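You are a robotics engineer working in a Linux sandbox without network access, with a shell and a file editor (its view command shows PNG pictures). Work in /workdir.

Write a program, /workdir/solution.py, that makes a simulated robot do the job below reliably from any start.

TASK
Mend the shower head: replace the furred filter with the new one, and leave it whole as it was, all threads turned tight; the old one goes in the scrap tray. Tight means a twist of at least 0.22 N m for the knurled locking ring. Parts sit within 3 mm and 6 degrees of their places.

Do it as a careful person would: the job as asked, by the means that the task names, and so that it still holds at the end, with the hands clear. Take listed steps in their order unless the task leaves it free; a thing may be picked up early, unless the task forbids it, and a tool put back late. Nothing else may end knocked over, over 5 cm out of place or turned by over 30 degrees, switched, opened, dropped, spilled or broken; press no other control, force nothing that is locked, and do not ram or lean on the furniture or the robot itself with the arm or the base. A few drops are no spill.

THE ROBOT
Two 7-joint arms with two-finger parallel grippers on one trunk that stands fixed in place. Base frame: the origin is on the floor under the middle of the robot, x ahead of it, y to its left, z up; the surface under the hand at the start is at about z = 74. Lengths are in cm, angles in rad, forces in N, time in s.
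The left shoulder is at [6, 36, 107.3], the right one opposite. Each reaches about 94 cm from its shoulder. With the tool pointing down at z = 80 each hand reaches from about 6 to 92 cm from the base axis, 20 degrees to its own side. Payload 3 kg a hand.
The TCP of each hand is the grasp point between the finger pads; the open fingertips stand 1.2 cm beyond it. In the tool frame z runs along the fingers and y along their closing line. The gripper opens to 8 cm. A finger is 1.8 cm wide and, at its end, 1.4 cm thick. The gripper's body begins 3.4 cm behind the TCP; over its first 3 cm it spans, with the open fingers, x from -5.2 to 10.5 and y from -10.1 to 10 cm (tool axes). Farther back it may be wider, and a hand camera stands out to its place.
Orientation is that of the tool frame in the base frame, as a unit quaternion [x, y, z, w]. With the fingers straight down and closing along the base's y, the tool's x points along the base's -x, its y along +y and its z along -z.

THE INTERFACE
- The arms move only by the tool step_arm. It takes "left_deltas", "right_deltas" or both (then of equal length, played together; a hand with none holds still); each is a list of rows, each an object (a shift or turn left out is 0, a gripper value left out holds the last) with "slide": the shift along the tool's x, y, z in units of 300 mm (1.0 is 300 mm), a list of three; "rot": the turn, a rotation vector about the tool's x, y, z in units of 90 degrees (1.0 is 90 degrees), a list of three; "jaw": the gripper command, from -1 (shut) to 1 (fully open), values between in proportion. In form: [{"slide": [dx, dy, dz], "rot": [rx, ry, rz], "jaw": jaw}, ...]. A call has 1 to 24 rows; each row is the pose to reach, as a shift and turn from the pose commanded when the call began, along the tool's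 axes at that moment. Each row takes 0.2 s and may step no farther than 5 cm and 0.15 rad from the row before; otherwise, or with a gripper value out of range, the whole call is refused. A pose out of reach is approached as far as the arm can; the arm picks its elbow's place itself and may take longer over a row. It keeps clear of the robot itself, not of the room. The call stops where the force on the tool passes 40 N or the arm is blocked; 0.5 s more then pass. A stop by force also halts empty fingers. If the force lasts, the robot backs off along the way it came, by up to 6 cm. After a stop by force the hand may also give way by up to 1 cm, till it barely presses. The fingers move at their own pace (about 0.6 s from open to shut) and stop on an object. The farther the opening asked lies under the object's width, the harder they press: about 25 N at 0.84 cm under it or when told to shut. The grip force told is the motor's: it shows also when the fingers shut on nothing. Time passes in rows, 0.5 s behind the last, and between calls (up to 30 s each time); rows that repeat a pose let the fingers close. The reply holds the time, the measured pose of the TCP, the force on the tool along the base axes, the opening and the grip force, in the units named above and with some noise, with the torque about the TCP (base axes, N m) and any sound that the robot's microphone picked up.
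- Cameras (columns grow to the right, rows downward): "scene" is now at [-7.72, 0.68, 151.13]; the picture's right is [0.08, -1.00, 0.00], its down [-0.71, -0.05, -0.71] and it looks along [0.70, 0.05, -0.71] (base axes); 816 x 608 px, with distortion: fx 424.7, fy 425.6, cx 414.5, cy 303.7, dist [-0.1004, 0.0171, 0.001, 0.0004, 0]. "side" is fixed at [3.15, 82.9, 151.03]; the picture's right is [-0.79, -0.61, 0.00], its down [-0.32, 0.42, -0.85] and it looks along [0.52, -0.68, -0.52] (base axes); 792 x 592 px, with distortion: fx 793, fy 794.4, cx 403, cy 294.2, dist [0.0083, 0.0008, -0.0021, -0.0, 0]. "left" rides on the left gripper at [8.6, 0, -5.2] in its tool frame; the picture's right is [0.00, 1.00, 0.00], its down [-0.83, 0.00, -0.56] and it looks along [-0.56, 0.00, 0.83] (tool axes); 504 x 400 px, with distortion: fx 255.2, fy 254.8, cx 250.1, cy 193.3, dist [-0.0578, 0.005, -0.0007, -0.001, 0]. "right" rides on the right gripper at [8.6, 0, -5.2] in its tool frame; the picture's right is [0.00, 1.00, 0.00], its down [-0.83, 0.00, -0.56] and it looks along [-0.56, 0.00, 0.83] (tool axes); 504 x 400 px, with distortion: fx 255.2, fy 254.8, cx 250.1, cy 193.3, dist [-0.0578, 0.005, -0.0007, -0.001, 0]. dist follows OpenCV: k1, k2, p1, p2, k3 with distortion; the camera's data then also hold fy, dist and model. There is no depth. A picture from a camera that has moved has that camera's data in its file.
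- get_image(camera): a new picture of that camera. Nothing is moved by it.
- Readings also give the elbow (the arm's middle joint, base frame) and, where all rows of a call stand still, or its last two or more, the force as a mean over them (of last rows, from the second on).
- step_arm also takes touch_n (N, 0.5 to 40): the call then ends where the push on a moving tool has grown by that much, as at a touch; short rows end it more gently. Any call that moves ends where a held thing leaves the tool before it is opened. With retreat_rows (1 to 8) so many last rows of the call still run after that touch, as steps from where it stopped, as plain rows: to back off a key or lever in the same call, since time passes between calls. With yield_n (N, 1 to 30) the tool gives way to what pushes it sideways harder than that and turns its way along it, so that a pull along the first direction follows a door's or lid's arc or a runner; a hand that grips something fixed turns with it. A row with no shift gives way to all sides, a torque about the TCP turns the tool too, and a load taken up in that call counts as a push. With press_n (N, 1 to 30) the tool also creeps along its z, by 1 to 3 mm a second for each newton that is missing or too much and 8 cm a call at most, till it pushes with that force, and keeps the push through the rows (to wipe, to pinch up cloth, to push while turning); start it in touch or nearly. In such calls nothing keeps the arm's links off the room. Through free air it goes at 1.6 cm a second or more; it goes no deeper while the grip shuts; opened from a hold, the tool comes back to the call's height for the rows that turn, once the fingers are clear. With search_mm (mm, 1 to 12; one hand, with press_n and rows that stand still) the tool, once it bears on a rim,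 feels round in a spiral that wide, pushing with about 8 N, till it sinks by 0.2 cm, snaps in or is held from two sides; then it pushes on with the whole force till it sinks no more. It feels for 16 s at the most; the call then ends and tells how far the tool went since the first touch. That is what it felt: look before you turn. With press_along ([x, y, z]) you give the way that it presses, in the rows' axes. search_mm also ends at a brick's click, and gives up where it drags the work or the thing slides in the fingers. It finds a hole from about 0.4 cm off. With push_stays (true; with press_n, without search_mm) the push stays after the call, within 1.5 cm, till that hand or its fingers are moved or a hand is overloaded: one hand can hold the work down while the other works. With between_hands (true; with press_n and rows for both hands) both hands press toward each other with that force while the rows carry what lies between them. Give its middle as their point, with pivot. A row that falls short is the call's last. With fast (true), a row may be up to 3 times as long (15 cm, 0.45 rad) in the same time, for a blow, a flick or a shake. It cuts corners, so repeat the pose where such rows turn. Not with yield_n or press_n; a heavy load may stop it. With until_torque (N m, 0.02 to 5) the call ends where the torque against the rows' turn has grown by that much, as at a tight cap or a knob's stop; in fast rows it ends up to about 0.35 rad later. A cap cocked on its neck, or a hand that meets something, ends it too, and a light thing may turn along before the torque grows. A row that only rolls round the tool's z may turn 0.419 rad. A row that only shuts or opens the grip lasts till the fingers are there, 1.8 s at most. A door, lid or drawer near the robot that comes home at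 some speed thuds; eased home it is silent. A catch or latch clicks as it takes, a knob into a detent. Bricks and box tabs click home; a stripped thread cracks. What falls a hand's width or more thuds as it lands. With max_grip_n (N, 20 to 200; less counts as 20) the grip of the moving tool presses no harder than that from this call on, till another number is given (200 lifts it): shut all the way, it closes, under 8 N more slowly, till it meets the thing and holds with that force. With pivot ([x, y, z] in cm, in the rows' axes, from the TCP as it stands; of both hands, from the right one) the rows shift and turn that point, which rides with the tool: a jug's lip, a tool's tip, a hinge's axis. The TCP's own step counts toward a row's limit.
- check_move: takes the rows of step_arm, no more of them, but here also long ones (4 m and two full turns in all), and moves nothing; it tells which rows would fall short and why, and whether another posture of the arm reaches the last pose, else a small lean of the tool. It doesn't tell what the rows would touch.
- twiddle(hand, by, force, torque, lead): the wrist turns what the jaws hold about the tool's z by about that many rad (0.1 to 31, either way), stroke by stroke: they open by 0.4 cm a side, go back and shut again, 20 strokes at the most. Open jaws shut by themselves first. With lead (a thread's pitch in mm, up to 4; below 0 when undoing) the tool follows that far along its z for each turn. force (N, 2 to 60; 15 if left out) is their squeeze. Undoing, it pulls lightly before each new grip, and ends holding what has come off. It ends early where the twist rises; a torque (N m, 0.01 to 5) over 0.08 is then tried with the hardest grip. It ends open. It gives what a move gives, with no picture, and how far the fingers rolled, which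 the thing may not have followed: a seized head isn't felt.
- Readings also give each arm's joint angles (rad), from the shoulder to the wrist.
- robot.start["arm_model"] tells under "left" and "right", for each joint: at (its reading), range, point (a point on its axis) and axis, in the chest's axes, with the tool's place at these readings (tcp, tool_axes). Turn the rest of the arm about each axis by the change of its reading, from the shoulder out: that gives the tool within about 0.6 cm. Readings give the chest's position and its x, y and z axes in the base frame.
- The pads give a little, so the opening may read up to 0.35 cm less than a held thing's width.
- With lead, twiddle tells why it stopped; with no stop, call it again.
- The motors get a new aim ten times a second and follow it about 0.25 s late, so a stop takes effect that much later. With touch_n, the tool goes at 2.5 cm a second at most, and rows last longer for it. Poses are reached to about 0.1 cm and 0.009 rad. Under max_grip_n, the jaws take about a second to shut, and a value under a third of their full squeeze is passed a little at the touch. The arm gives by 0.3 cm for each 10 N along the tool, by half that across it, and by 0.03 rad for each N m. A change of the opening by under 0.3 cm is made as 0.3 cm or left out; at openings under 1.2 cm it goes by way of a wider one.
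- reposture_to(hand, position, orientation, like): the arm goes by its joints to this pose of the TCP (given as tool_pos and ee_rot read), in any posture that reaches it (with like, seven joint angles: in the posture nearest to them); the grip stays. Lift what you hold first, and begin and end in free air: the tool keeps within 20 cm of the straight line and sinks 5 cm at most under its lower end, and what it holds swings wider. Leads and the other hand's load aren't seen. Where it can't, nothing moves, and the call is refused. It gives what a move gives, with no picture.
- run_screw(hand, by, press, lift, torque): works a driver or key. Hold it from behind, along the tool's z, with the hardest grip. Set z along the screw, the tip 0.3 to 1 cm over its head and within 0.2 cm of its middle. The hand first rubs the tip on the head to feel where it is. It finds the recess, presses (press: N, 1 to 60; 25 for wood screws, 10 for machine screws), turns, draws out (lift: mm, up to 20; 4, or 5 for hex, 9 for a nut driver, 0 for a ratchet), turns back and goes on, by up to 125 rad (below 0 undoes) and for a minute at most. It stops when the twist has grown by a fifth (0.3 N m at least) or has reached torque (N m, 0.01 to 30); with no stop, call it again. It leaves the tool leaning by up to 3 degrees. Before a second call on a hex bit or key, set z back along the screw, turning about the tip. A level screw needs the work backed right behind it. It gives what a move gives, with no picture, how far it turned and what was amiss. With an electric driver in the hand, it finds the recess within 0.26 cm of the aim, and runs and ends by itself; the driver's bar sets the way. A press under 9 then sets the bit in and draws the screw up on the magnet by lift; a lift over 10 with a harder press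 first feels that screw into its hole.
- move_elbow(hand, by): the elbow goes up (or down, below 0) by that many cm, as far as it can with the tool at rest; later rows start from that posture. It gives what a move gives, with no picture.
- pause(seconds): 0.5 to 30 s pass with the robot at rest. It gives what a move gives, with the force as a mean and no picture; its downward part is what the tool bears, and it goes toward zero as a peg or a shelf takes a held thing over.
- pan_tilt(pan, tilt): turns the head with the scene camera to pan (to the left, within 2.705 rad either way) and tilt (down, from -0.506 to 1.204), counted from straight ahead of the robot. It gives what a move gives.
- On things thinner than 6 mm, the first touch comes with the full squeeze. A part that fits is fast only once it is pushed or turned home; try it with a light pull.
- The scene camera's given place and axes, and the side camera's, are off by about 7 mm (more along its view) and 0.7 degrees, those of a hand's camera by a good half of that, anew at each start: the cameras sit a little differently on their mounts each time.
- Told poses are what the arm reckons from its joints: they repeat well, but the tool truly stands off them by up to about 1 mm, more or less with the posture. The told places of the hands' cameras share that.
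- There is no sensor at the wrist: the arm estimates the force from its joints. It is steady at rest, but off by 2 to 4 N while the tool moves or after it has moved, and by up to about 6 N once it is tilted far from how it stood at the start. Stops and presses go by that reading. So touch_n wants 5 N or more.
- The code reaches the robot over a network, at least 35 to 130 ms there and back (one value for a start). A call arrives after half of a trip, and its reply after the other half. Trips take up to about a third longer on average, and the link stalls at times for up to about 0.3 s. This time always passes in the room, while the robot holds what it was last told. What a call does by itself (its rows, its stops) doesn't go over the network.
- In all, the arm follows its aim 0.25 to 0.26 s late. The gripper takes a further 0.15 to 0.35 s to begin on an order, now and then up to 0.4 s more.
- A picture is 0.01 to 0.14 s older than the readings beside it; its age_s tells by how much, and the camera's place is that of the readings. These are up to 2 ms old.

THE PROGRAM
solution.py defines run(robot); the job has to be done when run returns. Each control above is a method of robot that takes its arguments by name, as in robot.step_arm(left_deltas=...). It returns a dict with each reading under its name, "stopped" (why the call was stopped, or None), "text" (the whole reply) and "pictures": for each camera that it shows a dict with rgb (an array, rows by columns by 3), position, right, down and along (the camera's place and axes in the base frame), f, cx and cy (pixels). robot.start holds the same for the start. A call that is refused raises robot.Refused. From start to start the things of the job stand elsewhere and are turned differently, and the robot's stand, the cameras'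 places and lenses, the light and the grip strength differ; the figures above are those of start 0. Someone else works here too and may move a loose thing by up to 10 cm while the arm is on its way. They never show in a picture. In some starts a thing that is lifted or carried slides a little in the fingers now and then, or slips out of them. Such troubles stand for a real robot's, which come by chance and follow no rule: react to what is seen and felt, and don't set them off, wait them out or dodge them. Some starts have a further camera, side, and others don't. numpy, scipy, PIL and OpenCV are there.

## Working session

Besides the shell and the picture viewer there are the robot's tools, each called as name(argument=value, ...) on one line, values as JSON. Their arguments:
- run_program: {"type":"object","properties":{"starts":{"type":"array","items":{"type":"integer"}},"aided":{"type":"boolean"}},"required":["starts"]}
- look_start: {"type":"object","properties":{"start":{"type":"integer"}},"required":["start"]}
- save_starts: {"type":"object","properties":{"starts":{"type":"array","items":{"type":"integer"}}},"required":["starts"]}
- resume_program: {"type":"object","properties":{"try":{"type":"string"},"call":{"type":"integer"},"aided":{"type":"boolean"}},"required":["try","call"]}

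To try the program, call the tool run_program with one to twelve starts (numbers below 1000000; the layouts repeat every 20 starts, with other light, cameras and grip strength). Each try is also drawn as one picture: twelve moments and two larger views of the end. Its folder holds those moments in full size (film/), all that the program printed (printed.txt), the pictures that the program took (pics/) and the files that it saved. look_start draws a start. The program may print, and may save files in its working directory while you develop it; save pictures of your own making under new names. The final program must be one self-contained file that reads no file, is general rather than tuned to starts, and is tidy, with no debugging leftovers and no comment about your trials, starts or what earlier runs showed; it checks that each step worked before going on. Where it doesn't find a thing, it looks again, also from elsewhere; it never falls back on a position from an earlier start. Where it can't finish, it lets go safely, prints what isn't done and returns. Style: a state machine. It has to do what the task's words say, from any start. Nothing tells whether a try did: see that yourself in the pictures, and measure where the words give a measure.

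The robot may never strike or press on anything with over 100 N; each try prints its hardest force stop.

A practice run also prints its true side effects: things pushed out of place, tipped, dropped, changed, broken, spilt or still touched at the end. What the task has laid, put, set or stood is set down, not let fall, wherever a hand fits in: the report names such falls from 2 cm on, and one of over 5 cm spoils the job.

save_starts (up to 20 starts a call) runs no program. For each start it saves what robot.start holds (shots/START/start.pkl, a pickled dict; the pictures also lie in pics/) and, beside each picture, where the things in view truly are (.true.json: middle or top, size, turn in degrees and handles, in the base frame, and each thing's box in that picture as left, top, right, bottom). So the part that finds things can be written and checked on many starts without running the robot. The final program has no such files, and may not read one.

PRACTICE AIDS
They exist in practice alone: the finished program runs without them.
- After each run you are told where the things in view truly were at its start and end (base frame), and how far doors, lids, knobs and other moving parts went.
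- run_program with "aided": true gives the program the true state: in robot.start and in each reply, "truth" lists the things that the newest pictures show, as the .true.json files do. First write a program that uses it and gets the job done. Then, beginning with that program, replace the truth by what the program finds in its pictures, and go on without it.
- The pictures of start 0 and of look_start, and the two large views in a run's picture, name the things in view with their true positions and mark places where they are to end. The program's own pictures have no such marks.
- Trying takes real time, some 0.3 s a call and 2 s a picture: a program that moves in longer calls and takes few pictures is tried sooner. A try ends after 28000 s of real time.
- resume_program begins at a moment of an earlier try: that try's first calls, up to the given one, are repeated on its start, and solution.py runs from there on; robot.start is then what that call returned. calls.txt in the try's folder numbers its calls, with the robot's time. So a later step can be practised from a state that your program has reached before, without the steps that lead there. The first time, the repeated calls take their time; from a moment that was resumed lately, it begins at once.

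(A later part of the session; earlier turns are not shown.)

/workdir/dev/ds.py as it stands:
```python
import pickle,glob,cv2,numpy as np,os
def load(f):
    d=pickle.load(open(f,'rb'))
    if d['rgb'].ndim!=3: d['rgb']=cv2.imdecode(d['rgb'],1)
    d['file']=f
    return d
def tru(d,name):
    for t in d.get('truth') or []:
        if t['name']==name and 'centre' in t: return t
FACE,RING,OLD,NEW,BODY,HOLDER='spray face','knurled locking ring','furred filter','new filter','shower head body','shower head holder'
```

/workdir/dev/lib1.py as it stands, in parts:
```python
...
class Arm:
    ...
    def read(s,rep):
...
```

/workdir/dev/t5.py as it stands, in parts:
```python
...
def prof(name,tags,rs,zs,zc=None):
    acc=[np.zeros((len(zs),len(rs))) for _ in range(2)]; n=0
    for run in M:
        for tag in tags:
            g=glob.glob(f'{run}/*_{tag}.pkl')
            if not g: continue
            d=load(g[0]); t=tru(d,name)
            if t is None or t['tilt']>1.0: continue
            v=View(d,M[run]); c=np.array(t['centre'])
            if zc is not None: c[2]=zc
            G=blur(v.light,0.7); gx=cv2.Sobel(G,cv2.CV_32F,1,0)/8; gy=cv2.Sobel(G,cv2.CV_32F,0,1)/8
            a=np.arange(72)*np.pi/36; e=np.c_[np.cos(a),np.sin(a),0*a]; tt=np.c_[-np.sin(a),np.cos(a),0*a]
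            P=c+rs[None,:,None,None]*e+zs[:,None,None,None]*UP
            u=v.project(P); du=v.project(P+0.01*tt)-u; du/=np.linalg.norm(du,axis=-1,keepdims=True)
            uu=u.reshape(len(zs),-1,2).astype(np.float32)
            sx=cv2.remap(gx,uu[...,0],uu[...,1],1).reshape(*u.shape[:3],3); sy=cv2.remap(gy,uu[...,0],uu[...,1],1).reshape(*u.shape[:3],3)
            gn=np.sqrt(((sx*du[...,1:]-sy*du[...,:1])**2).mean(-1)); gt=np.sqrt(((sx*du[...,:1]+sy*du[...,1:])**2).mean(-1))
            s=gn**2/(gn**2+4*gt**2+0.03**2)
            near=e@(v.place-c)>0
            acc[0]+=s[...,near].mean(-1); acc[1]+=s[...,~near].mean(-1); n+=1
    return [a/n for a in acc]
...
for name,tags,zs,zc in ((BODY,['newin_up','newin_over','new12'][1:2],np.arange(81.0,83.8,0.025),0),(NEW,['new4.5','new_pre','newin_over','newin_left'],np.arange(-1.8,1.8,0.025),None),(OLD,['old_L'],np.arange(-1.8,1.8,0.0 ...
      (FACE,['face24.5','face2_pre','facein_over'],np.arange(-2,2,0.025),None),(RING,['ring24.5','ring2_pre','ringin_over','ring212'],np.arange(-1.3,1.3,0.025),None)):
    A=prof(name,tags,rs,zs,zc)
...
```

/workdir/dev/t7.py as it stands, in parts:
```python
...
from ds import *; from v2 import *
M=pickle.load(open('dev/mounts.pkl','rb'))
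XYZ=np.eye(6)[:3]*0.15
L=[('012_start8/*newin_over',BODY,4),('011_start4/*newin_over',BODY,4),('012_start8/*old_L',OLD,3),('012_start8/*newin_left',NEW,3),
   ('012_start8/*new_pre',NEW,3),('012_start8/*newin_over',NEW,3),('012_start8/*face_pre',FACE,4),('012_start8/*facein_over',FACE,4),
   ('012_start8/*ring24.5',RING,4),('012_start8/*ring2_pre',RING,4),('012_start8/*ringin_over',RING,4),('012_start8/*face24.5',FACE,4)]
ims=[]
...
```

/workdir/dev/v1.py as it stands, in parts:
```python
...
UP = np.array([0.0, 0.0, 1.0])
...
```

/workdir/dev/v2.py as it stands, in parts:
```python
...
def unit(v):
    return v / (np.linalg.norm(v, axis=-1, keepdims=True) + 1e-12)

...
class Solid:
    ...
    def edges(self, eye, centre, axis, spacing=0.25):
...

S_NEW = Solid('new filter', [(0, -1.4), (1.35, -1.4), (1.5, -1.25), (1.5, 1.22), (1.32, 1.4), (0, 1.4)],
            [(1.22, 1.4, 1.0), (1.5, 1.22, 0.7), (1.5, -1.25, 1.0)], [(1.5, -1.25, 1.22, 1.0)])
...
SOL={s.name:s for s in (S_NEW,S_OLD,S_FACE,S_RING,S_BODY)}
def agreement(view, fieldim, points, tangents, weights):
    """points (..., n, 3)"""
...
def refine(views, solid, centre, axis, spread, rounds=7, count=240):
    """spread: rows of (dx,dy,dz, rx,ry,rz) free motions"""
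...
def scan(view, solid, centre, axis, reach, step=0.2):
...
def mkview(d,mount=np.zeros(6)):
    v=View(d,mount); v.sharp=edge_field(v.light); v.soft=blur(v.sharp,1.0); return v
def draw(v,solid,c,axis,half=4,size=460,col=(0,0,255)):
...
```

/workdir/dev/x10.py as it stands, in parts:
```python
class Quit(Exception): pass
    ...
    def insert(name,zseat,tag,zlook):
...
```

View /workdir/dev/a.png

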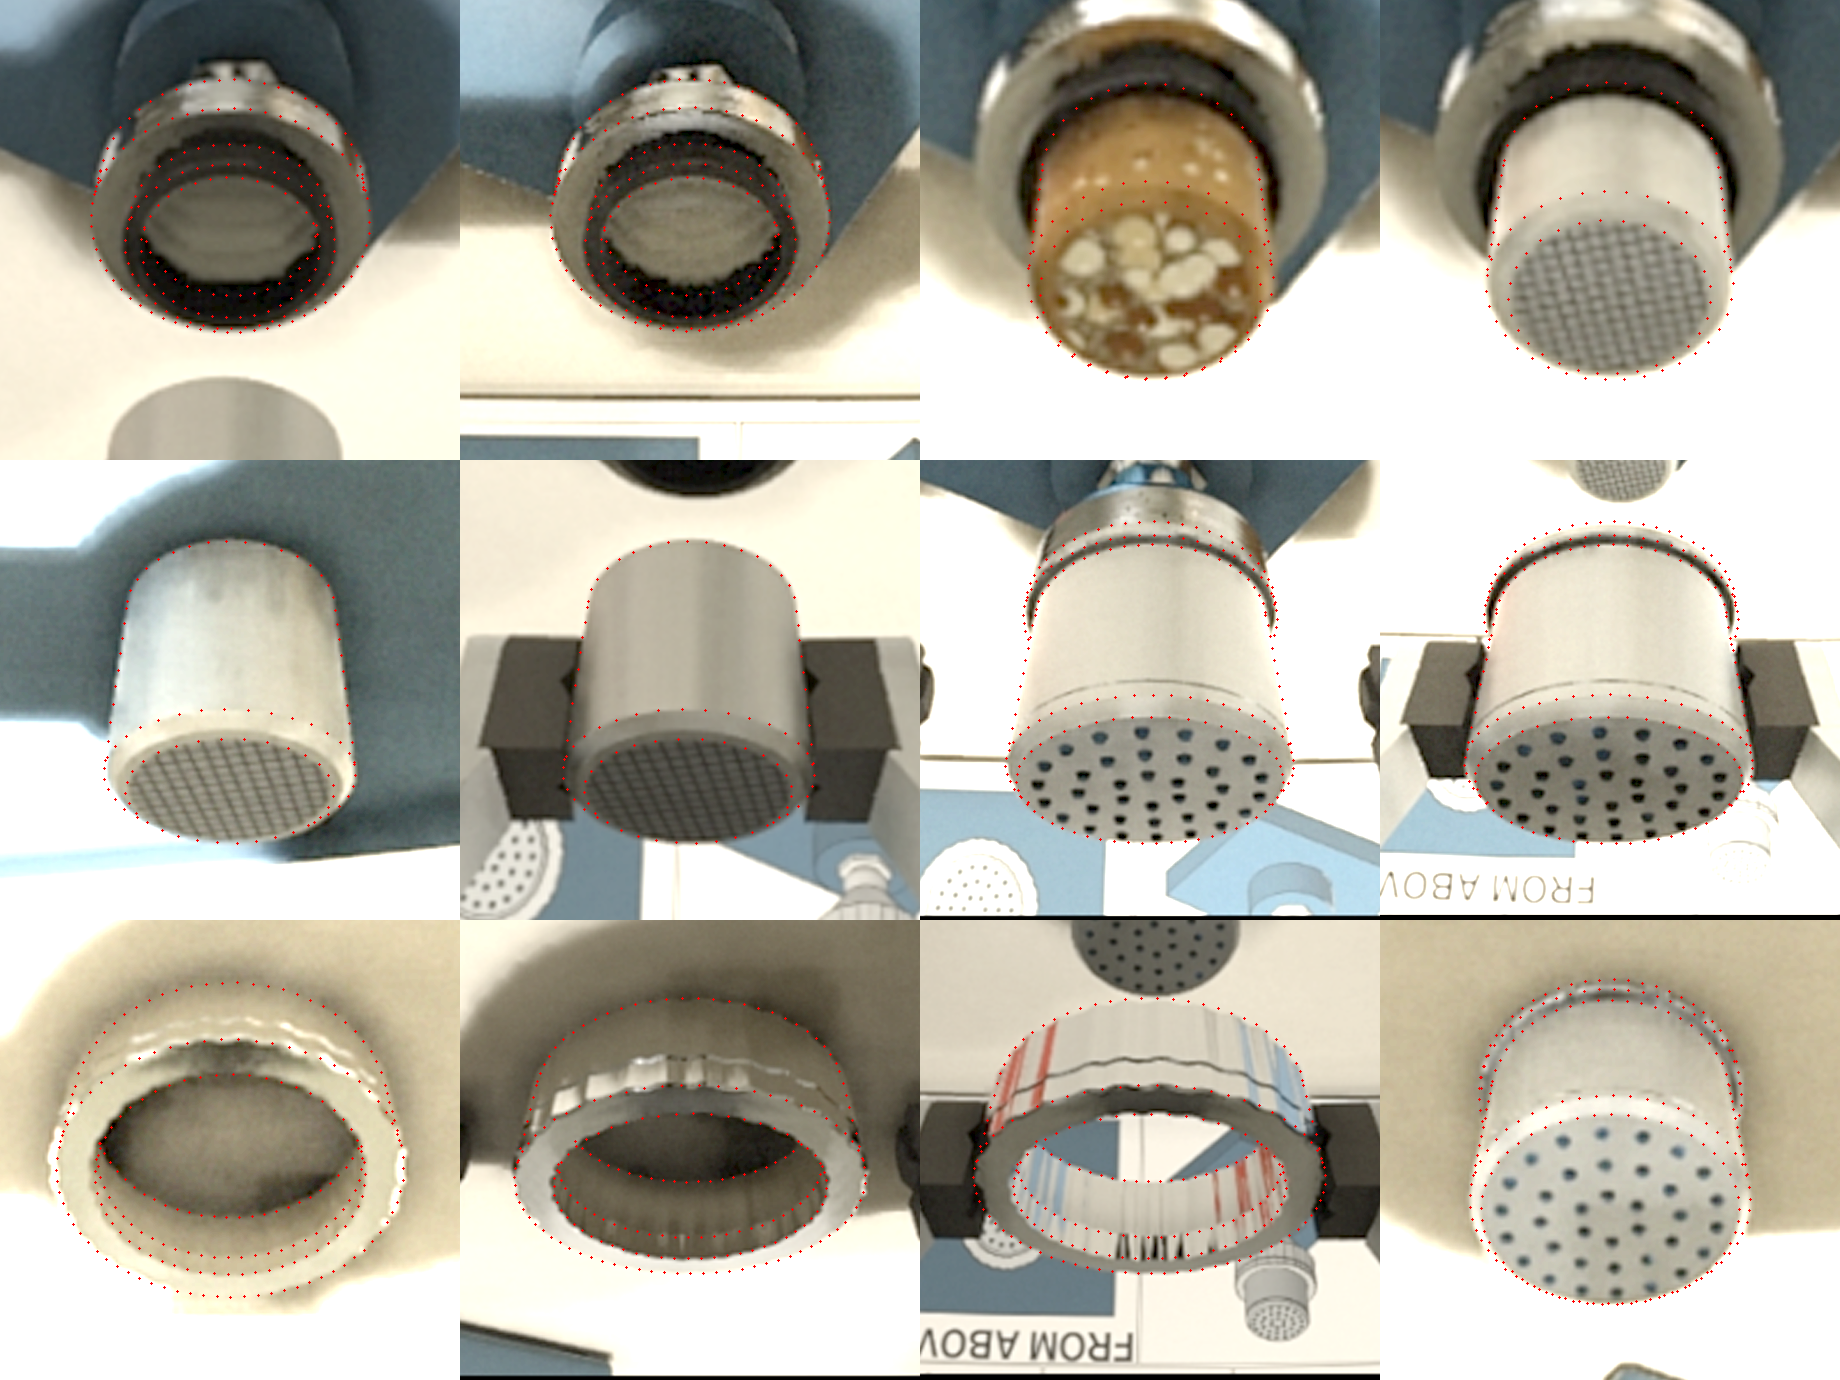

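```bash
cd /workdir; cat > dev/t8.py <<'EOF'
import sys,time; sys.path.insert(0,'dev')
from ds import *; from v2 import *
np.set_printoptions(precision=2,suppress=True,linewidth=220)
M=pickle.load(open('dev/mounts.pkl','rb'))
XY=np.eye(6)[:2]*0.12
S_BODY.rims[1]=(1.9,0,1.0); S_RING.rims+= [(2.83,0.45,0.5)]; S_FACE.rims+=[(2.2,1.3,0.5)]
sets={BODY:['newin_over','newin_near'],NEW:['new4.5','new_pre','newin_over','new12'],OLD:['old_L'],FACE:['face24.5','face2_pre','facein_over','face212'],RING:['ring24.5','ring2_pre','ringin_over','ring212']}
for name,tags in sets.items():
    S=SOL[name]; data=[]
    for run in M:
        for tag in tags:
            g=glob.glob(f'{run}/*_{tag}.pkl')
            if not g: continue
            d=load(g[-1]); t=tru(d,name)
            if t is None or t['tilt']>0.6: continue
            v=mkview(d,M[run]); v.light=v.grey=None; c=np.array(t['centre'])
            if name==BODY: c[2]=82.0
            if name==RING and abs(c[2]-74.85)<0.1: c[2]=74.85
            data.append((v,refine([v],S,c,UP,XY,rounds=5)[1]))
    for k,(r,z,w) in enumerate(S.rims):
        one=Solid(name,S.outline,[(r,z,1)],[]); acc=np.zeros((13,13)); dd=np.arange(-6,7)*0.03;n=0
        for v,c in data:
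            p,t,ww=one.edges(v.place,c,UP)
            if len(p)<4: continue
            e=unit(p*[1,1,0]); acc+=agreement(v,v.sharp,c+p+dd[:,None,None,None]*e+dd[None,:,None,None]*UP,t,ww); n+=1
        if n:
            i,j=np.unravel_index(acc.argmax(),acc.shape); print(name,(r,z),n,'now',(acc[6,6]/n).round(2),'best',round(r+dd[i],2),round(z+dd[j],2),(acc.max()/n).round(2),'best r only',round(r+dd[acc[:,6].argmax()],2),(acc[:,6].max()/n).round(2))
    for r,lo,hi,w in S.walls:
        print(' wall',[(rr,np.mean([agreement(v,v.sharp,(p+c)[None],t,ww)[0] for v,c in data for p,t,ww in [Solid(name,[(0,0),(0,0.1),(0.1,0)],[],[(rr,lo,hi,1)]).edges(v.place,c,UP)]]).round(2).item()) for rr in (r+np.arange(-3,3)*0.03).round(2).tolist()])
    del data
EOF
python3 dev/t8.py
```

```text
shower head body (2.42, 0) 45 now 0.48 best 2.42 0.03 0.48 best r only 2.42 0.48
shower head body (1.9, 0) 45 now 0.22 best 1.84 0.12 0.36 best r only 1.78 0.32
shower head body (1.76, 0.6) 45 now 0.32 best 1.82 0.54 0.39 best r only 1.82 0.38
shower head body (1.5, 0) 45 now 0.08 best 1.44 -0.18 0.29 best r only 1.32 0.22
shower head body (1.5, 0.6) 45 now 0.34 best 1.53 0.6 0.41 best r only 1.53 0.41
shower head body (2.42, -1.0) 45 now 0.47 best 2.48 -0.91 0.55 best r only 2.45 0.52
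 wall [(2.33, 0.23), (2.36, 0.23), (2.39, 0.27), (2.42, 0.36), (2.45, 0.44), (2.48, 0.41)]
new filter (1.22, 1.4) 88 now 0.51 best 1.19 1.4 0.57 best r only 1.19 0.57
new filter (1.5, 1.22) 88 now 0.53 best 1.5 1.22 0.53 best r only 1.5 0.53
new filter (1.5, -1.25) 88 now 0.64 best 1.5 -1.28 0.64 best r only 1.5 0.64
 wall [(1.41, 0.17), (1.44, 0.3), (1.47, 0.52), (1.5, 0.69), (1.53, 0.62), (1.56, 0.41)]
furred filter (1.34, 1.4) 24 now 0.43 best 1.49 1.22 0.58 best r only 1.37 0.46
furred filter (1.5, 1.22) 24 now 0.56 best 1.47 1.25 0.58 best r only 1.47 0.57
furred filter (1.5, -1.25) 24 now 0.45 best 1.44 -1.07 0.55 best r only 1.35 0.47
 wall [(1.41, 0.15), (1.44, 0.21), (1.47, 0.37), (1.5, 0.54), (1.53, 0.61), (1.56, 0.53)]
spray face (2.03, 1.7) 86 now 0.5 best 2.03 1.67 0.55 best r only 2.03 0.5
spray face (2.23, 1.5) 86 now 0.48 best 2.05 1.68 0.52 best r only 2.23 0.48
spray face (2.23, -1.35) 86 now 0.67 best 2.23 -1.35 0.67 best r only 2.23 0.67
spray face (2.45, -1.35) 86 now 0.31 best 2.27 -1.26 0.54 best r only 2.27 0.41
spray face (2.45, -1.7) 86 now 0.26 best 2.27 -1.55 0.39 best r only 2.27 0.33
spray face (2.2, 1.3) 86 now 0.33 best 2.2 1.48 0.37 best r only 2.2 0.33
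 wall [(2.14, 0.15), (2.17, 0.31), (2.2, 0.56), (2.23, 0.67), (2.26, 0.51), (2.29, 0.3)]
knurled locking ring (2.23, 0.85) 75 now 0.68 best 2.23 0.85 0.68 best r only 2.23 0.68
knurled locking ring (2.86, 0.85) 75 now 0.42 best 2.86 0.82 0.44 best r only 2.83 0.44
knurled locking ring (2.86, -0.85) 75 now 0.23 best 2.83 -0.79 0.38 best r only 2.8 0.37
knurled locking ring (2.5, -0.85) 75 now 0.58 best 2.47 -0.82 0.59 best r only 2.5 0.58
knurled locking ring (2.23, 0.45) 75 now 0.31 best 2.2 0.42 0.37 best r only 2.2 0.35
knurled locking ring (2.83, 0.45) 75 now 0.35 best 2.65 0.63 0.45 best r only 2.83 0.35
 wall [(2.77, 0.23), (2.8, 0.26), (2.83, 0.35), (2.86, 0.44), (2.89, 0.43), (2.92, 0.29)]
```

```bash
cd /workdir; python3 - <<'EOF'
s=open('dev/v2.py').read()
a=s.index("S_NEW = Solid"); b=s.index("SOL={")
s=s[:a]+'''S_NEW = Solid('new filter', [(0, -1.4), (1.38, -1.4), (1.5, -1.28), (1.5, 1.22), (1.32, 1.4), (0, 1.4)],
            [(1.19, 1.4, 1.0), (1.5, 1.22, 0.8), (1.5, -1.28, 1.0)], [(1.5, -1.28, 1.22, 1.0)])
S_OLD = Solid('furred filter', S_NEW.outline, [(1.5, 1.22, 1.0), (1.5, -1.28, 1.0)], S_NEW.walls)
S_FACE = Solid('spray face', [(1.85, -1.7), (2.42, -1.7), (2.42, -1.35), (2.23, -1.35), (2.23, 1.5), (2.03, 1.69), (0, 1.69), (0, 1.2), (1.85, 1.2)],
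             [(2.03, 1.69, 1.0), (2.23, 1.5, 0.7), (2.23, -1.35, 1.0), (2.42, -1.35, 0.5), (2.42, -1.7, 0.5), (1.85, -1.7, 1.0)], [(2.23, -1.35, 1.5, 1.0)])
S_RING = Solid('knurled locking ring', [(2.5, -0.85), (2.85, -0.85), (2.85, 0.85), (2.23, 0.85), (2.23, 0.43), (2.5, 0.43)],
             [(2.23, 0.85, 1.0), (2.85, 0.84, 0.7), (2.83, -0.82, 0.6), (2.5, -0.85, 1.0), (2.22, 0.43, 0.5)], [(2.86, -0.85, 0.85, 0.7)])
S_BODY = Solid('shower head body', [(0, -1.0), (2.44, -1.0), (2.44, 0), (1.82, 0), (1.8, 0.6), (1.53, 0.6), (1.53, 0), (0, 0)],
             [(2.43, 0, 1.0), (1.84, 0.1, 0.8), (1.8, 0.56, 0.8), (1.53, 0.6, 0.8), (2.46, -0.94, 1.0)], [(2.45, -0.94, 0, 1.0)])
'''+s[b:]
open('dev/v2.py','w').write(s)
EOF
cat > dev/t9.py <<'EOF'
import sys,time; sys.path.insert(0,'dev')
from ds import *; from v2 import *
from scipy.ndimage import maximum_filter
np.set_printoptions(precision=2,suppress=True,linewidth=220)
M=pickle.load(open('dev/mounts.pkl','rb'))
XY=np.eye(6)[:2]*0.15; XYZ=np.eye(6)[:3]*0.15
sets=[(BODY,'newin_over'),(NEW,'new12'),(NEW,'new4.5'),(NEW,'newin_over'),(NEW,'newin_left'),(OLD,'old_L'),(FACE,'face212'),(FACE,'face24.5'),(FACE,'facein_over'),(RING,'ring212'),(RING,'ring24.5'),(RING,'ringin_over'),(RING,'ring_left')]
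for name,tag in sets:
    S=SOL[name]; out=[]; t0=time.time()
    for run in M:
        g=sorted(glob.glob(f'{run}/*_{tag}.pkl'))
        if not g: continue
        d=load(g[0]); t=tru(d,name)
        if t is None: continue
        v=mkview(d,M[run]); c=np.array(t['centre'])
        if name==BODY: c[2]=82.0
        if name==RING and abs(c[2]-74.85)<0.1: c[2]=74.85
        sc,grid=scan(v,S,c+[0.07,0.05,0],UP,9)
        dist=np.linalg.norm(grid-c,axis=-1); true=sc[dist<0.5].max(); far=np.where(dist>1.5,sc,-1); fc=grid[np.unravel_index(far.argmax(),far.shape)]
        s,c2,a=refine([v],S,grid[np.unravel_index(np.where(dist<0.5,sc,-1).argmax(),sc.shape)],UP,XY)
        sf=refine([v],S,fc,UP,XY)[0]
        s3,c3,a=refine([v],S,c2,UP,XYZ)
        out.append([true,far.max(),s,sf,*(c2-c)[:2],*(c3-c)])
    o=np.array(out)
    print(name[:8],tag,len(o),'coarse true',o[:,0].min().round(2),np.median(o[:,0]).round(2),'false',np.median(o[:,1]).round(2),o[:,1].max().round(2),'ratio',(o[:,0]/o[:,1]).min().round(2),'| fine',o[:,2].min().round(2),np.median(o[:,2]).round(2),'false',o[:,3].max().round(2),'| err',o[:,4:].mean(0),o[:,4:].std(0),np.abs(o[:,4:]).max(0),round((time.time()-t0)/len(o),1))
EOF
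python3 dev/t9.py
```

```text
shower h newin_over 23 coarse true 0.3 0.36 false 0.16 0.24 ratio 1.5 | fine 0.43 0.53 false 0.27 | err [-0.02 -0.05 -0.04 -0.05  0.04] [0.09 0.1  0.09 0.1  0.04] [0.21 0.2  0.26 0.21 0.12] 0.4
new filt new12 24 coarse true 0.32 0.4 false 0.25 0.34 ratio 1.12 | fine 0.58 0.63 false 0.36 | err [ 0.04 -0.01 -0.02 -0.01  0.12] [0.1  0.09 0.1  0.09 0.05] [0.21 0.18 0.19 0.18 0.24] 0.2
new filt new4.5 24 coarse true 0.31 0.39 false 0.21 0.25 ratio 1.34 | fine 0.52 0.62 false 0.31 | err [ 0.01 -0.01 -0.02 -0.01  0.04] [0.12 0.1  0.1  0.09 0.06] [0.42 0.22 0.28 0.22 0.15] 0.2
new filt newin_over 23 coarse true 0.0 0.34 false 0.19 0.26 ratio 0.0 | fine 0.0 0.59 false 0.3 | err [ 0.   -0.05  0.01 -0.05 -0.02] [0.15 0.13 0.18 0.13 0.04] [0.37 0.4  0.5  0.4  0.14] 0.2
new filt newin_left 22 coarse true 0.0 0.41 false 0.22 0.3 ratio nan | fine 0.0 0.56 false 0.3 | err [ 0.02 -0.03  0.02 -0.03 -0.02] [0.12 0.12 0.16 0.12 0.06] [0.37 0.4  0.5  0.4  0.16] 0.2
furred f old_L 24 coarse true 0.3 0.37 false 0.27 0.37 ratio 1.02 | fine 0.46 0.54 false 0.43 | err [-0.   -0.02  0.04 -0.02 -0.05] [0.1  0.09 0.13 0.09 0.1 ] [0.22 0.19 0.42 0.19 0.26] 0.2
spray fa face212 22 coarse true 0.31 0.36 false 0.23 0.34 ratio 1.08 | fine 0.39 0.49 false 0.38 | err [ 0.03 -0.03 -0.03 -0.03  0.15] [0.09 0.1  0.1  0.1  0.1 ] [0.2  0.24 0.27 0.24 0.28] 0.3
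spray fa face24.5 22 coarse true 0.25 0.33 false 0.17 0.21 ratio 1.35 | fine 0.36 0.55 false 0.3 | err [ 0.03 -0.03  0.04 -0.03 -0.02] [0.11 0.09 0.11 0.08 0.11] [0.35 0.23 0.36 0.22 0.38] 0.3
spray fa facein_over 20 coarse true 0.29 0.35 false 0.15 0.2 ratio 1.71 | fine 0.5 0.64 false 0.22 | err [ 0.01 -0.04  0.05 -0.03 -0.04] [0.08 0.07 0.08 0.07 0.04] [0.16 0.18 0.23 0.17 0.1 ] 0.3
knurled  ring212 20 coarse true 0.3 0.44 false 0.21 0.27 ratio 1.53 | fine 0.37 0.6 false 0.4 | err [ 0.03 -0.04  0.03 -0.04 -0.01] [0.09 0.09 0.12 0.09 0.11] [0.24 0.22 0.29 0.22 0.3 ] 0.3
knurled  ring24.5 20 coarse true 0.2 0.38 false 0.18 0.28 ratio 1.43 | fine 0.24 0.56 false 0.35 | err [ 0.01 -0.03  0.02 -0.03 -0.01] [0.1  0.1  0.1  0.1  0.06] [0.26 0.21 0.24 0.22 0.21] 0.3
knurled  ringin_over 20 coarse true 0.08 0.29 false 0.12 0.17 ratio 0.6 | fine 0.11 0.46 false 0.2 | err [-0.03 -0.05 -0.02 -0.05  0.01] [0.12 0.07 0.11 0.07 0.08] [0.27 0.18 0.27 0.19 0.26] 0.4
knurled  ring_left 25 coarse true 0.23 0.38 false 0.17 0.26 ratio 1.5 | fine 0.28 0.57 false 0.38 | err [-0.   -0.03 -0.01 -0.03  0.01] [0.08 0.1  0.11 0.1  0.07] [0.22 0.19 0.24 0.19 0.16] 0.4/workdir/dev/t9.py:25: RuntimeWarning: invalid value encountered in divide
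  print(name[:8],tag,len(o),'coarse true',o[:,0].min().round(2),np.median(o[:,0]).round(2),'false',np.median(o[:,1]).round(2),o[:,1].max().round(2),'ratio',(o[:,0]/o[:,1]).min().round(2),'| fine',o[:,2].min().round(2),np.median(o[:,2]).round(2),'false',o[:,3].max().round(2),'| err',o[:,4:].mean(0),o[:,4:].std(0),np.abs(o[:,4:]).max(0),round((time.time()-t0)/len(o),1))
```

```bash
cd /workdir; cat > dev/t10.py <<'EOF'
import sys,time; sys.path.insert(0,'dev')
from ds import *; from v2 import *
np.set_printoptions(precision=2,suppress=True,linewidth=220)
M=pickle.load(open('dev/mounts.pkl','rb'))
XY=np.eye(6)[:2]*0.15; XYZ=np.eye(6)[:3]*0.15
sets=[(NEW,'newin_over'),(NEW,'newin_left'),(FACE,'face24.5'),(RING,'ring24.5'),(RING,'ringin_over'),(RING,'ring_left')]
ims=[]
for name,tag in sets:
    S=SOL[name]; out=[]
    for run in M:
        g=sorted(glob.glob(f'{run}/*_{tag}.pkl'))
        if not g: continue
        d=load(g[0]); t=tru(d,name)
        if t is None: continue
        v=mkview(d,M[run]); c=np.array(t['centre'])
        s,c2,a=refine([v],S,c,UP,XY); im=draw(v,S,c2,a,4.5,400); cv2.putText(im,f'{g[0][5:-4]} {s:.2f}',(4,14),0,0.45,(0,255,0),1)
        out.append((s,g[0],t['tilt'],c,im))
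    out.sort(key=lambda o:o[0]); print([o[:4] for o in out[:2]]); ims+=[o[4] for o in out[:2]]
cv2.imwrite('dev/a.png',np.vstack([np.hstack(ims[i:i+4]) for i in range(0,12,4)]))
EOF
python3 dev/t10.py
```

```text
[(np.float64(0.0), 'runs/011_start4/042_newin_over.pkl', 180, array([61.6, 28. , 75.8])), (np.float64(0.0), 'runs/012_start9/042_newin_over.pkl', 0, array([63.1, 29.8, 75.8]))]
[(np.float64(0.0), 'runs/012_start9/046_newin_left.pkl', 0, array([63.1, 29.8, 75.8])), (np.float64(0.48821837042338323), 'runs/023_start19/046_newin_left.pkl', 0, array([59.4,  0.1, 83.4]))]
[(np.float64(0.41153967050346235), 'runs/023_start19/048_face24.5.pkl', 0, array([39.5,  0.7, 75.7])), (np.float64(0.417867587307623), 'runs/012_start9/048_face24.5.pkl', 0, array([ 83.9, -16.1,  75.7]))]
[(np.float64(0.20052236491535977), 'runs/023_start24/058_ring24.5.pkl', 13, array([54.3, 10.8, 75.5])), (np.float64(0.4557123756725116), 'runs/023_start22/058_ring24.5.pkl', 0, array([57.2, 14.1, 74.8]))]
[(np.float64(0.11126824195944897), 'runs/023_start24/062_ringin_over.pkl', 13, array([67.9,  0.6, 91. ])), (np.float64(0.3395904307329358), 'runs/012_start10/063_ringin_over.pkl', 0, array([62.9,  4.9, 91.4]))]
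[(np.float64(0.28364964980769397), 'runs/023_start24/016_ring_left.pkl', 13, array([54.3, 10.8, 75.5])), (np.float64(0.46500805094787445), 'runs/023_start22/016_ring_left.pkl', 0, array([57.2, 14.1, 74.8]))]/workdir/dev/v2.py:115: RuntimeWarning: invalid value encountered in divide
  im=np.ascontiguousarray((255*np.clip(im/np.percentile(im[size//4:-size//4,size//4:-size//4],99),0,1)**0.6).astype(np.uint8))
/workdir/dev/v2.py:115: RuntimeWarning: invalid value encountered in cast
  im=np.ascontiguousarray((255*np.clip(im/np.percentile(im[size//4:-size//4,size//4:-size//4],99),0,1)**0.6).astype(np.uint8))
```

View /workdir/dev/a.png

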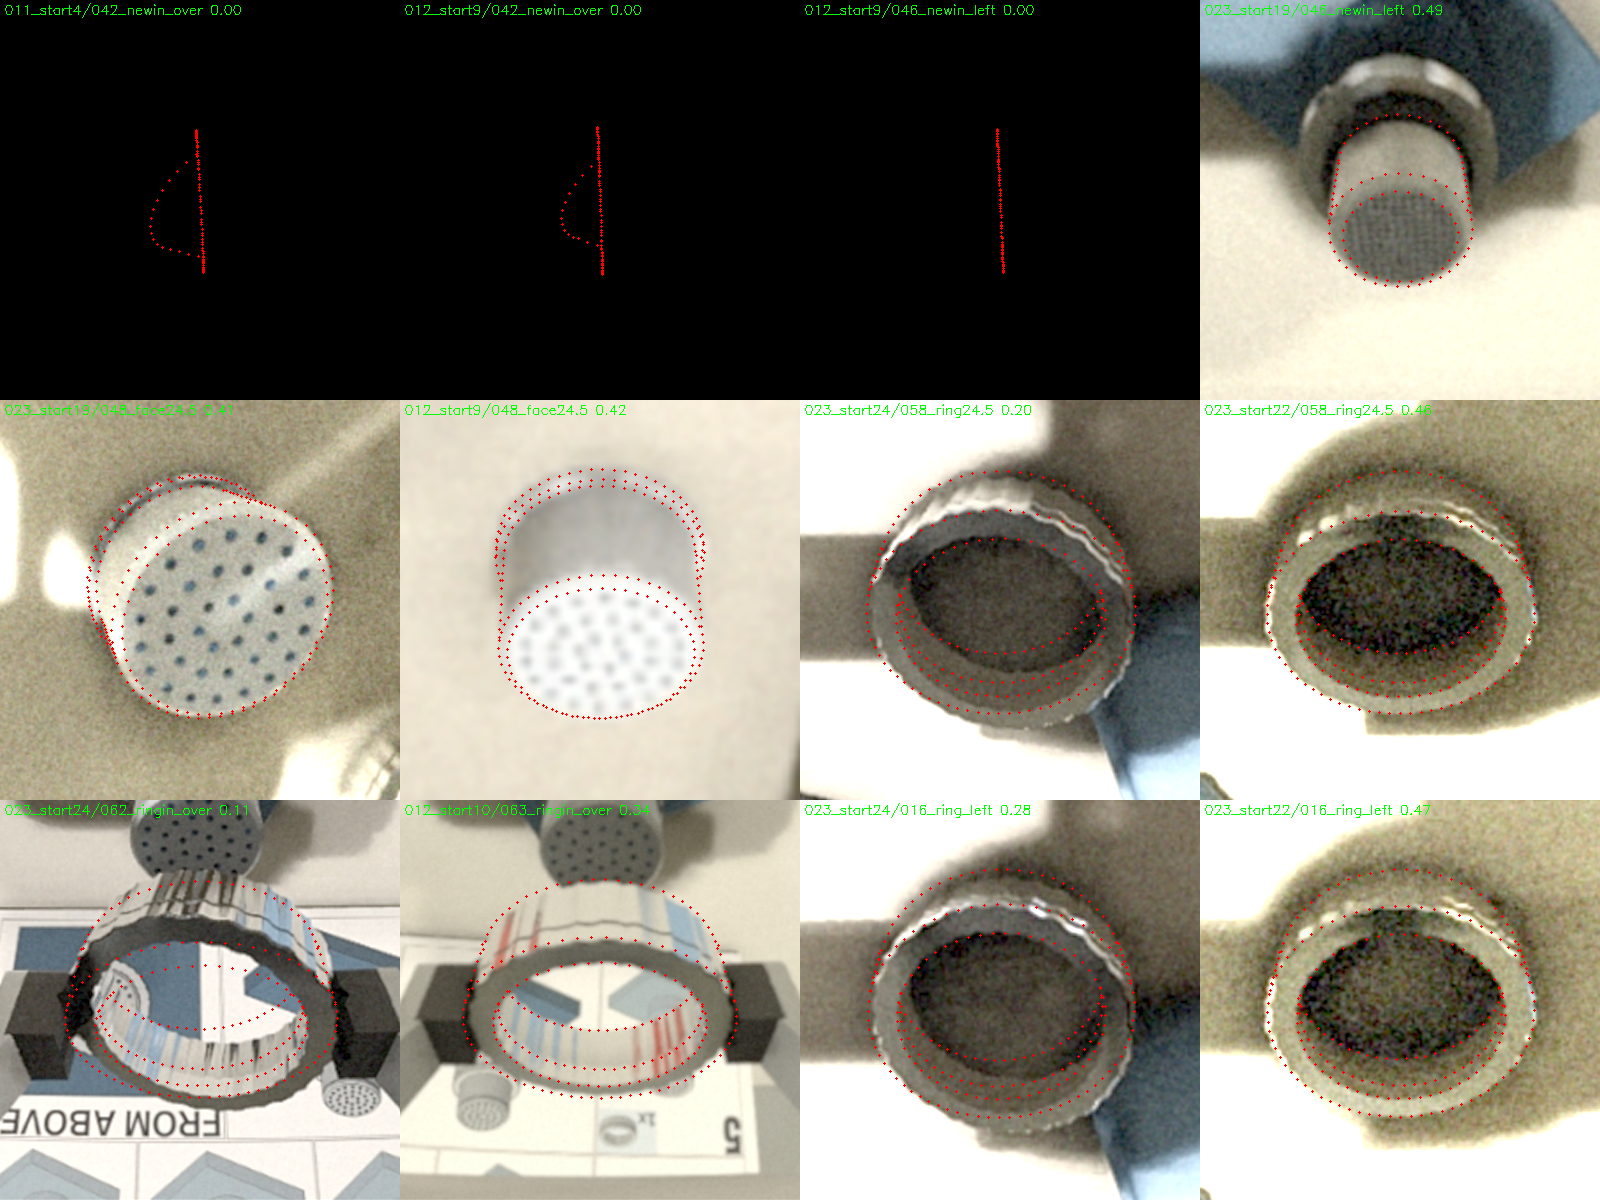

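```bash
cd /workdir; cat > dev/t11.py <<'EOF'
import sys,time; sys.path.insert(0,'dev')
from ds import *
M=pickle.load(open('dev/mounts.pkl','rb'))
for run in M:
    out=[]
    for tag in ('survey','ring_up','newin_over','facein_left','tight3','done2'):
        g=glob.glob(f'{run}/*_{tag}.pkl')
        if not g: continue
        d=pickle.load(open(g[0],'rb')); b=tru(d,BODY); f=tru(d,FACE); h=tru(d,HOLDER); n=tru(d,NEW); r=tru(d,RING)
        if b and f and h: out.append(f"{tag[:6]} f-b {(f['yaw']-b['yaw']+180)%360-180:.0f} b-h {(b['yaw']-h['yaw']+180)%360-180:.0f} tb {b['tilt']} th {h['tilt']}")
        if tag=='survey':
            c=b['centre']; t=tru(d,'scrap tray')['centre']; l=tru(d,'shower head leaflet')
            pre=f"dL {np.hypot(c[0]-6,c[1]-36):.0f} dR {np.hypot(c[0]-6,c[1]+36):.0f} tray {np.hypot(t[0]-6,t[1]+36):.0f} leaf {l['centre'][0]-9.6-c[0]:.0f}"
    print(run[5:],pre,' | '.join(out))
EOF
python3 dev/t11.py; cat runs/023_start20/printed.txt | tail -30; grep -n "stroke\|turned" runs/023_start20/log.txt | tail -22
```

```text
SLID knurled locking ring [ 0.01 -0.02  0.48] [0.01 0.06 0.7 ] 0 ringin_over t 213.6
turned 19.11
15:008_stroke0 left t 27.6 pos [71.89  5.69 82.52] yaw 0.851 F [ 0.6 -1.   0.9] M [-0.02  0.09 -0.01] w 5.73 g 34.4
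17:009_stroke4 left t 57.1 pos [71.87  5.67 82.9 ] yaw 0.851 F [-3.5 -0.2  0.6] M [-0.04  0.1  -0.07] w 5.57 g 27.4
19:010_stroke7 left t 80.7 pos [71.93  5.69 83.26] yaw 0.849 F [ 0.9 -0.9  0.4] M [0.13 0.11 0.02] w 5.74 g 27.1
138:turned 4.246979372744438
139:stroke left t 231.4 pos [71.9   5.63 82.84] yaw -1.7 F [-0.5 -3.8  0.9] M [ 0.13 -0.05 -0.01] w 5.68 g 27.8
142:turned 6.798849819805862
143:stroke left t 238.9 pos [71.88  5.66 82.89] yaw -1.702 F [-0.4  0.  -0.3] M [-0.19 -0.15  0.04] w 5.58 g 27.2
144:turned 9.348221403615586
145:stroke left t 246.8 pos [71.89  5.65 82.74] yaw -1.698 F [-0.2  0.4 -0.6] M [ 0.23 -0.19 -0.05] w 5.62 g 28.0
148:turned 11.904743887725488
149:stroke left t 254.2 pos [71.87  5.65 82.72] yaw -1.705 F [ 0.4 -3.2 -1.1] M [-0.07 -0.27 -0.03] w 5.69 g 27.4
150:turned 14.458266351266897
151:stroke left t 261.8 pos [71.88  5.64 82.57] yaw -1.7 F [ 0.1 -0.1 -0.3] M [ 0.08 -0.18  0.18] w 5.73 g 27.4
154:turned 17.016290539132836
155:stroke left t 271.7 pos [71.87  5.63 82.55] yaw -1.707 F [ 0.4 -5.   0.5] M [ 0.16 -0.16  0.04] w 5.74 g 35.0
157:turned 19.11274564429988
158:stroke left t 281.9 pos [71.9   5.65 82.49] yaw -1.247 F [-0.5  0.5  0.8] M [ 0.17 -0.18 -0.11] w 5.67 g 33.2Traceback (most recent call last):
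  File "/workdir/dev/t11.py", line 12, in <module>
    c=b['centre']; t=tru(d,'scrap tray')['centre']; l=tru(d,'shower head leaflet')
                     ~~~~~~~~~~~~~~~~~~~^^^^^^^^^^
TypeError: 'NoneType' object is not subscriptable
```

```bash
cd /workdir; sed -i "s/t=tru(d,'scrap tray')\['centre'\]; l=tru(d,'shower head leaflet')/t=(tru(d,'scrap tray') or {'centre':[6,-36]})['centre']; l=tru(d,'shower head leaflet') or {'centre':[999]}/; s/if tag=='survey':/if tag=='survey' and b:/" dev/t11.py; python3 dev/t11.py; sed -n 1,12p runs/023_start20/calls.txt | cut -c1-200; tail -30 runs/023_start20/calls.txt | cut -c1-200
```

```text
010_start2 dL 73 dR 76 tray 0 leaf 918 survey f-b 0 b-h 0 tb 0 th 0 | ring_u f-b 0 b-h 2 tb 0 th 0 | newin_ f-b 0 b-h 2 tb 0 th 0 | facein f-b 0 b-h 2 tb 0 th 0 | tight3 f-b 0 b-h 1 tb 4 th 0 | done2 f-b 7 b-h 3 tb 0 th 0
010_start3 dL 70 dR 66 tray 62 leaf 926 survey f-b 0 b-h 0 tb 0 th 0 | ring_u f-b 4 b-h 1 tb 0 th 0 | newin_ f-b 5 b-h 0 tb 0 th 0 | facein f-b 5 b-h 0 tb 0 th 0 | tight3 f-b 7 b-h 0 tb 4 th 0 | done2 f-b 8 b-h -2 tb 0 th 0
011_start4 dL 71 dR 72 tray 59 leaf 922 survey f-b 0 b-h 0 tb 0 th 0 | ring_u f-b 16 b-h 0 tb 0 th 0 | newin_ f-b 15 b-h 0 tb 0 th 0
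011_start5 dL 59 dR 59 tray 65 leaf 937 survey f-b 0 b-h 0 tb 0 th 0 | ring_u f-b 3 b-h 2 tb 0 th 0 | newin_ f-b 3 b-h 2 tb 0 th 0 | facein f-b 4 b-h 2 tb 0 th 0 | tight3 f-b 5 b-h -3 tb 1 th 0 | done2 f-b 4 b-h 1 tb 0 th 0
011_start6 dL 65 dR 61 tray 57 leaf 932 survey f-b 0 b-h 0 tb 0 th 0 | ring_u f-b 1 b-h 2 tb 0 th 0
011_start7 dL 70 dR 70 tray 66 leaf 923 survey f-b 0 b-h 0 tb 0 th 0 | ring_u f-b 2 b-h 3 tb 0 th 0 | newin_ f-b 2 b-h 3 tb 0 th 0 | facein f-b 3 b-h 3 tb 0 th 0 | tight3 f-b 3 b-h -3 tb 0 th 0 | done2 f-b 0 b-h 0 tb 0 th 0
012_start10 dL 65 dR 70 tray 54 leaf 926 survey f-b 0 b-h 0 tb 0 th 0 | ring_u f-b 0 b-h 3 tb 0 th 0 | newin_ f-b 0 b-h 3 tb 0 th 0 | facein f-b 0 b-h 3 tb 0 th 0 | tight3 f-b 0 b-h -3 tb 0 th 0 | done2 f-b -1 b-h 3 tb 0 th 0
012_start11 dL 67 dR 62 tray 53 leaf 930 survey f-b 0 b-h 0 tb 0 th 0 | ring_u f-b 0 b-h 1 tb 0 th 0 | newin_ f-b -1 b-h 1 tb 0 th 0 | facein f-b 0 b-h 1 tb 0 th 0 | tight3 f-b 1 b-h 1 tb 4 th 0 | done2 f-b 5 b-h 0 tb 0 th 0
012_start12 dL 60 dR 73 tray 59 leaf 928 survey f-b 0 b-h 0 tb 0 th 0 | ring_u f-b 0 b-h 3 tb 0 th 0 | newin_ f-b 0 b-h 3 tb 0 th 0 | facein f-b 1 b-h 3 tb 0 th 0 | tight3 f-b 2 b-h -3 tb 1 th 0 | done2 f-b 1 b-h 0 tb 0 th 0
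012_start13 dL 64 dR 56 tray 63 leaf 936 survey f-b 0 b-h 0 tb 0 th 0 | ring_u f-b 0 b-h 3 tb 0 th 0 | newin_ f-b 1 b-h 3 tb 0 th 0 | facein f-b 4 b-h 0 tb 0 th 0 | tight3 f-b 5 b-h -3 tb 0 th 0 | done2 f-b 5 b-h 2 tb 0 th 0
012_start14 dL 69 dR 71 tray 60 leaf 924 survey f-b 0 b-h 0 tb 0 th 0 | ring_u f-b 5 b-h -1 tb 0 th 0 | newin_ f-b 5 b-h -1 tb 0 th 0 | facein f-b 5 b-h -1 tb 0 th 0 | tight3 f-b 5 b-h -3 tb 0 th 0 | done2 f-b 3 b-h 1 tb 0 th 0
012_start26 dL 65 dR 61 tray 57 leaf 932 survey f-b 0 b-h 0 tb 0 th 0 | ring_u f-b 2 b-h 1 tb 0 th 0 | newin_ f-b 2 b-h 1 tb 0 th 0 | facein f-b 2 b-h 1 tb 0 th 0 | tight3 f-b 2 b-h -2 tb 1 th 0 | done2 f-b 3 b-h -3 tb 0 th 0
012_start8 dL 71 dR 56 tray 54 leaf 933 survey f-b 0 b-h 0 tb 0 th 0 | ring_u f-b 2 b-h 2 tb 0 th 0 | newin_ f-b 2 b-h 2 tb 0 th 0 | facein f-b 2 b-h 2 tb 0 th 0 | tight3 f-b 2 b-h -3 tb 1 th 0 | done2 f-b 1 b-h -1 tb 0 th 0
012_start9 dL 71 dR 68 tray 55 leaf 924 survey f-b 0 b-h 0 tb 0 th 0 | ring_u f-b 2 b-h 2 tb 0 th 0 | newin_ f-b 0 b-h 2 tb 0 th 0
023_start15 dL 63 dR 58 tray 51 leaf 935 survey f-b 0 b-h 0 tb 0 th 0 | ring_u f-b 0 b-h 3 tb 0 th 0 | newin_ f-b 0 b-h 3 tb 0 th 0
023_start16 dL 67 dR 60 tray 53 leaf 931 survey f-b 0 b-h 0 tb 0 th 0 | ring_u f-b -3 b-h 0 tb 0 th 0 | newin_ f-b -3 b-h 0 tb 0 th 0 | facein f-b -1 b-h 0 tb 0 th 0 | tight3 f-b -1 b-h -3 tb 0 th 0 | done2 f-b -3 b-h 3 tb 0 th 0
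023_start17 dL 74 dR 71 tray 63 leaf 920 survey f-b 0 b-h 0 tb 0 th 0 | ring_u f-b 4 b-h 1 tb 0 th 0 | newin_ f-b 4 b-h 1 tb 0 th 0 | facein f-b 4 b-h 1 tb 0 th 0 | tight3 f-b 6 b-h 0 tb 3 th 0 | done2 f-b 7 b-h 1 tb 0 th 0
023_start18 dL 80 dR 81 tray 0 leaf 912 survey f-b 0 b-h 0 tb 0 th 0 | ring_u f-b 1 b-h 2 tb 0 th 0 | newin_ f-b 1 b-h 2 tb 0 th 0 | facein f-b 1 b-h 2 tb 0 th 0 | tight3 f-b 1 b-h -4 tb 0 th 0 | done2 f-b 1 b-h -3 tb 0 th 0
023_start19 dL 64 dR 64 tray 53 leaf 930 survey f-b 0 b-h 0 tb 0 th 0 | ring_u f-b 0 b-h 3 tb 0 th 0 | newin_ f-b 0 b-h 3 tb 0 th 0 | facein f-b 1 b-h 3 tb 0 th 0 | tight3 f-b 1 b-h -3 tb 0 th 0 | done2 f-b 2 b-h -1 tb 0 th 0
023_start20 dL 73 dR 78 tray 0 leaf 918 survey f-b 0 b-h 0 tb 0 th 0 | ring_u f-b 2 b-h 2 tb 0 th 0 | newin_ f-b 2 b-h 2 tb 0 th 0 | facein f-b 2 b-h 2 tb 0 th 0 | tight3 f-b 0 b-h -3 tb 0 th 0 | done2 f-b -1 b-h 1 tb 0 th 0
023_start21 dL 70 dR 74 tray 65 leaf 921 survey f-b 0 b-h 0 tb 0 th 0 | ring_u f-b 1 b-h 2 tb 0 th 0 | newin_ f-b 1 b-h 2 tb 0 th 0 | facein f-b 1 b-h 1 tb 0 th 0 | tight3 f-b 4 b-h -2 tb 0 th 0 | done2 f-b 4 b-h 0 tb 0 th 0
023_start22 dL 73 dR 76 tray 0 leaf 918 survey f-b 0 b-h 0 tb 0 th 0 | ring_u f-b 0 b-h 1 tb 0 th 0 | newin_ f-b 0 b-h 1 tb 0 th 0 | facein f-b -1 b-h 1 tb 0 th 0 | tight3 f-b -1 b-h -2 tb 1 th 0 | done2 f-b -1 b-h 2 tb 0 th 0
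023_start23 dL 70 dR 66 tray 62 leaf 926 survey f-b 0 b-h 0 tb 0 th 0 | ring_u f-b 1 b-h 1 tb 0 th 0
023_start24 dL 71 dR 72 tray 59 leaf 922 survey f-b 0 b-h 0 tb 0 th 0 | ring_u f-b 0 b-h 3 tb 0 th 0 | newin_ f-b 0 b-h 3 tb 0 th 0 | facein f-b 0 b-h 3 tb 0 th 0 | tight3 f-b 9 b-h 0 tb 2 th 0 | done2 f-b 13 b-h -2 tb 0 th 0
023_start25 dL 59 dR 59 tray 65 leaf 937 survey f-b 0 b-h 0 tb 0 th 0 | ring_u f-b 1 b-h 3 tb 0 th 0 | newin_ f-b 1 b-h 3 tb 0 th 0 | facein f-b 1 b-h 3 tb 0 th 0 | tight3 f-b 2 b-h -3 tb 0 th 0 | done2 f-b 2 b-h -1 tb 0 th 0
023_start27 dL 70 dR 70 tray 66 leaf 923 survey f-b 0 b-h 0 tb 0 th 0 | ring_u f-b 3 b-h 0 tb 0 th 0
1 2.5 s step_arm
2 4.1 s step_arm
3 4.2 s get_image
4 7.3 s step_arm
5 8.3 s step_arm
6 8.5 s get_image
7 9.3 s step_arm
8 10.4 s step_arm
9 10.5 s get_image
10 12.6 s step_arm
11 12.7 s get_image
12 17.6 s step_arm
194 240.1 s step_arm
195 242.2 s step_arm
196 243.6 s step_arm
197 246.8 s step_arm
198 247.0 s get_image
199 248.3 s step_arm
200 250.3 s step_arm
201 251.8 s step_arm
202 254.2 s step_arm
203 255.3 s step_arm
204 257.3 s step_arm
205 258.9 s step_arm
206 261.8 s step_arm
207 261.9 s get_image
208 263.1 s step_arm
209 265.2 s step_arm
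210 267.1 s step_arm
211 271.7 s step_arm
212 272.9 s step_arm
213 275.0 s step_arm
214 276.9 s step_arm
215 281.9 s step_arm
216 282.1 s get_image
217 283.3 s step_arm
218 284.8 s step_arm
219 285.0 s get_image
220 287.7 s step_arm
221 287.8 s get_image
222 290.9 s step_arm
223 291.1 s get_image
```

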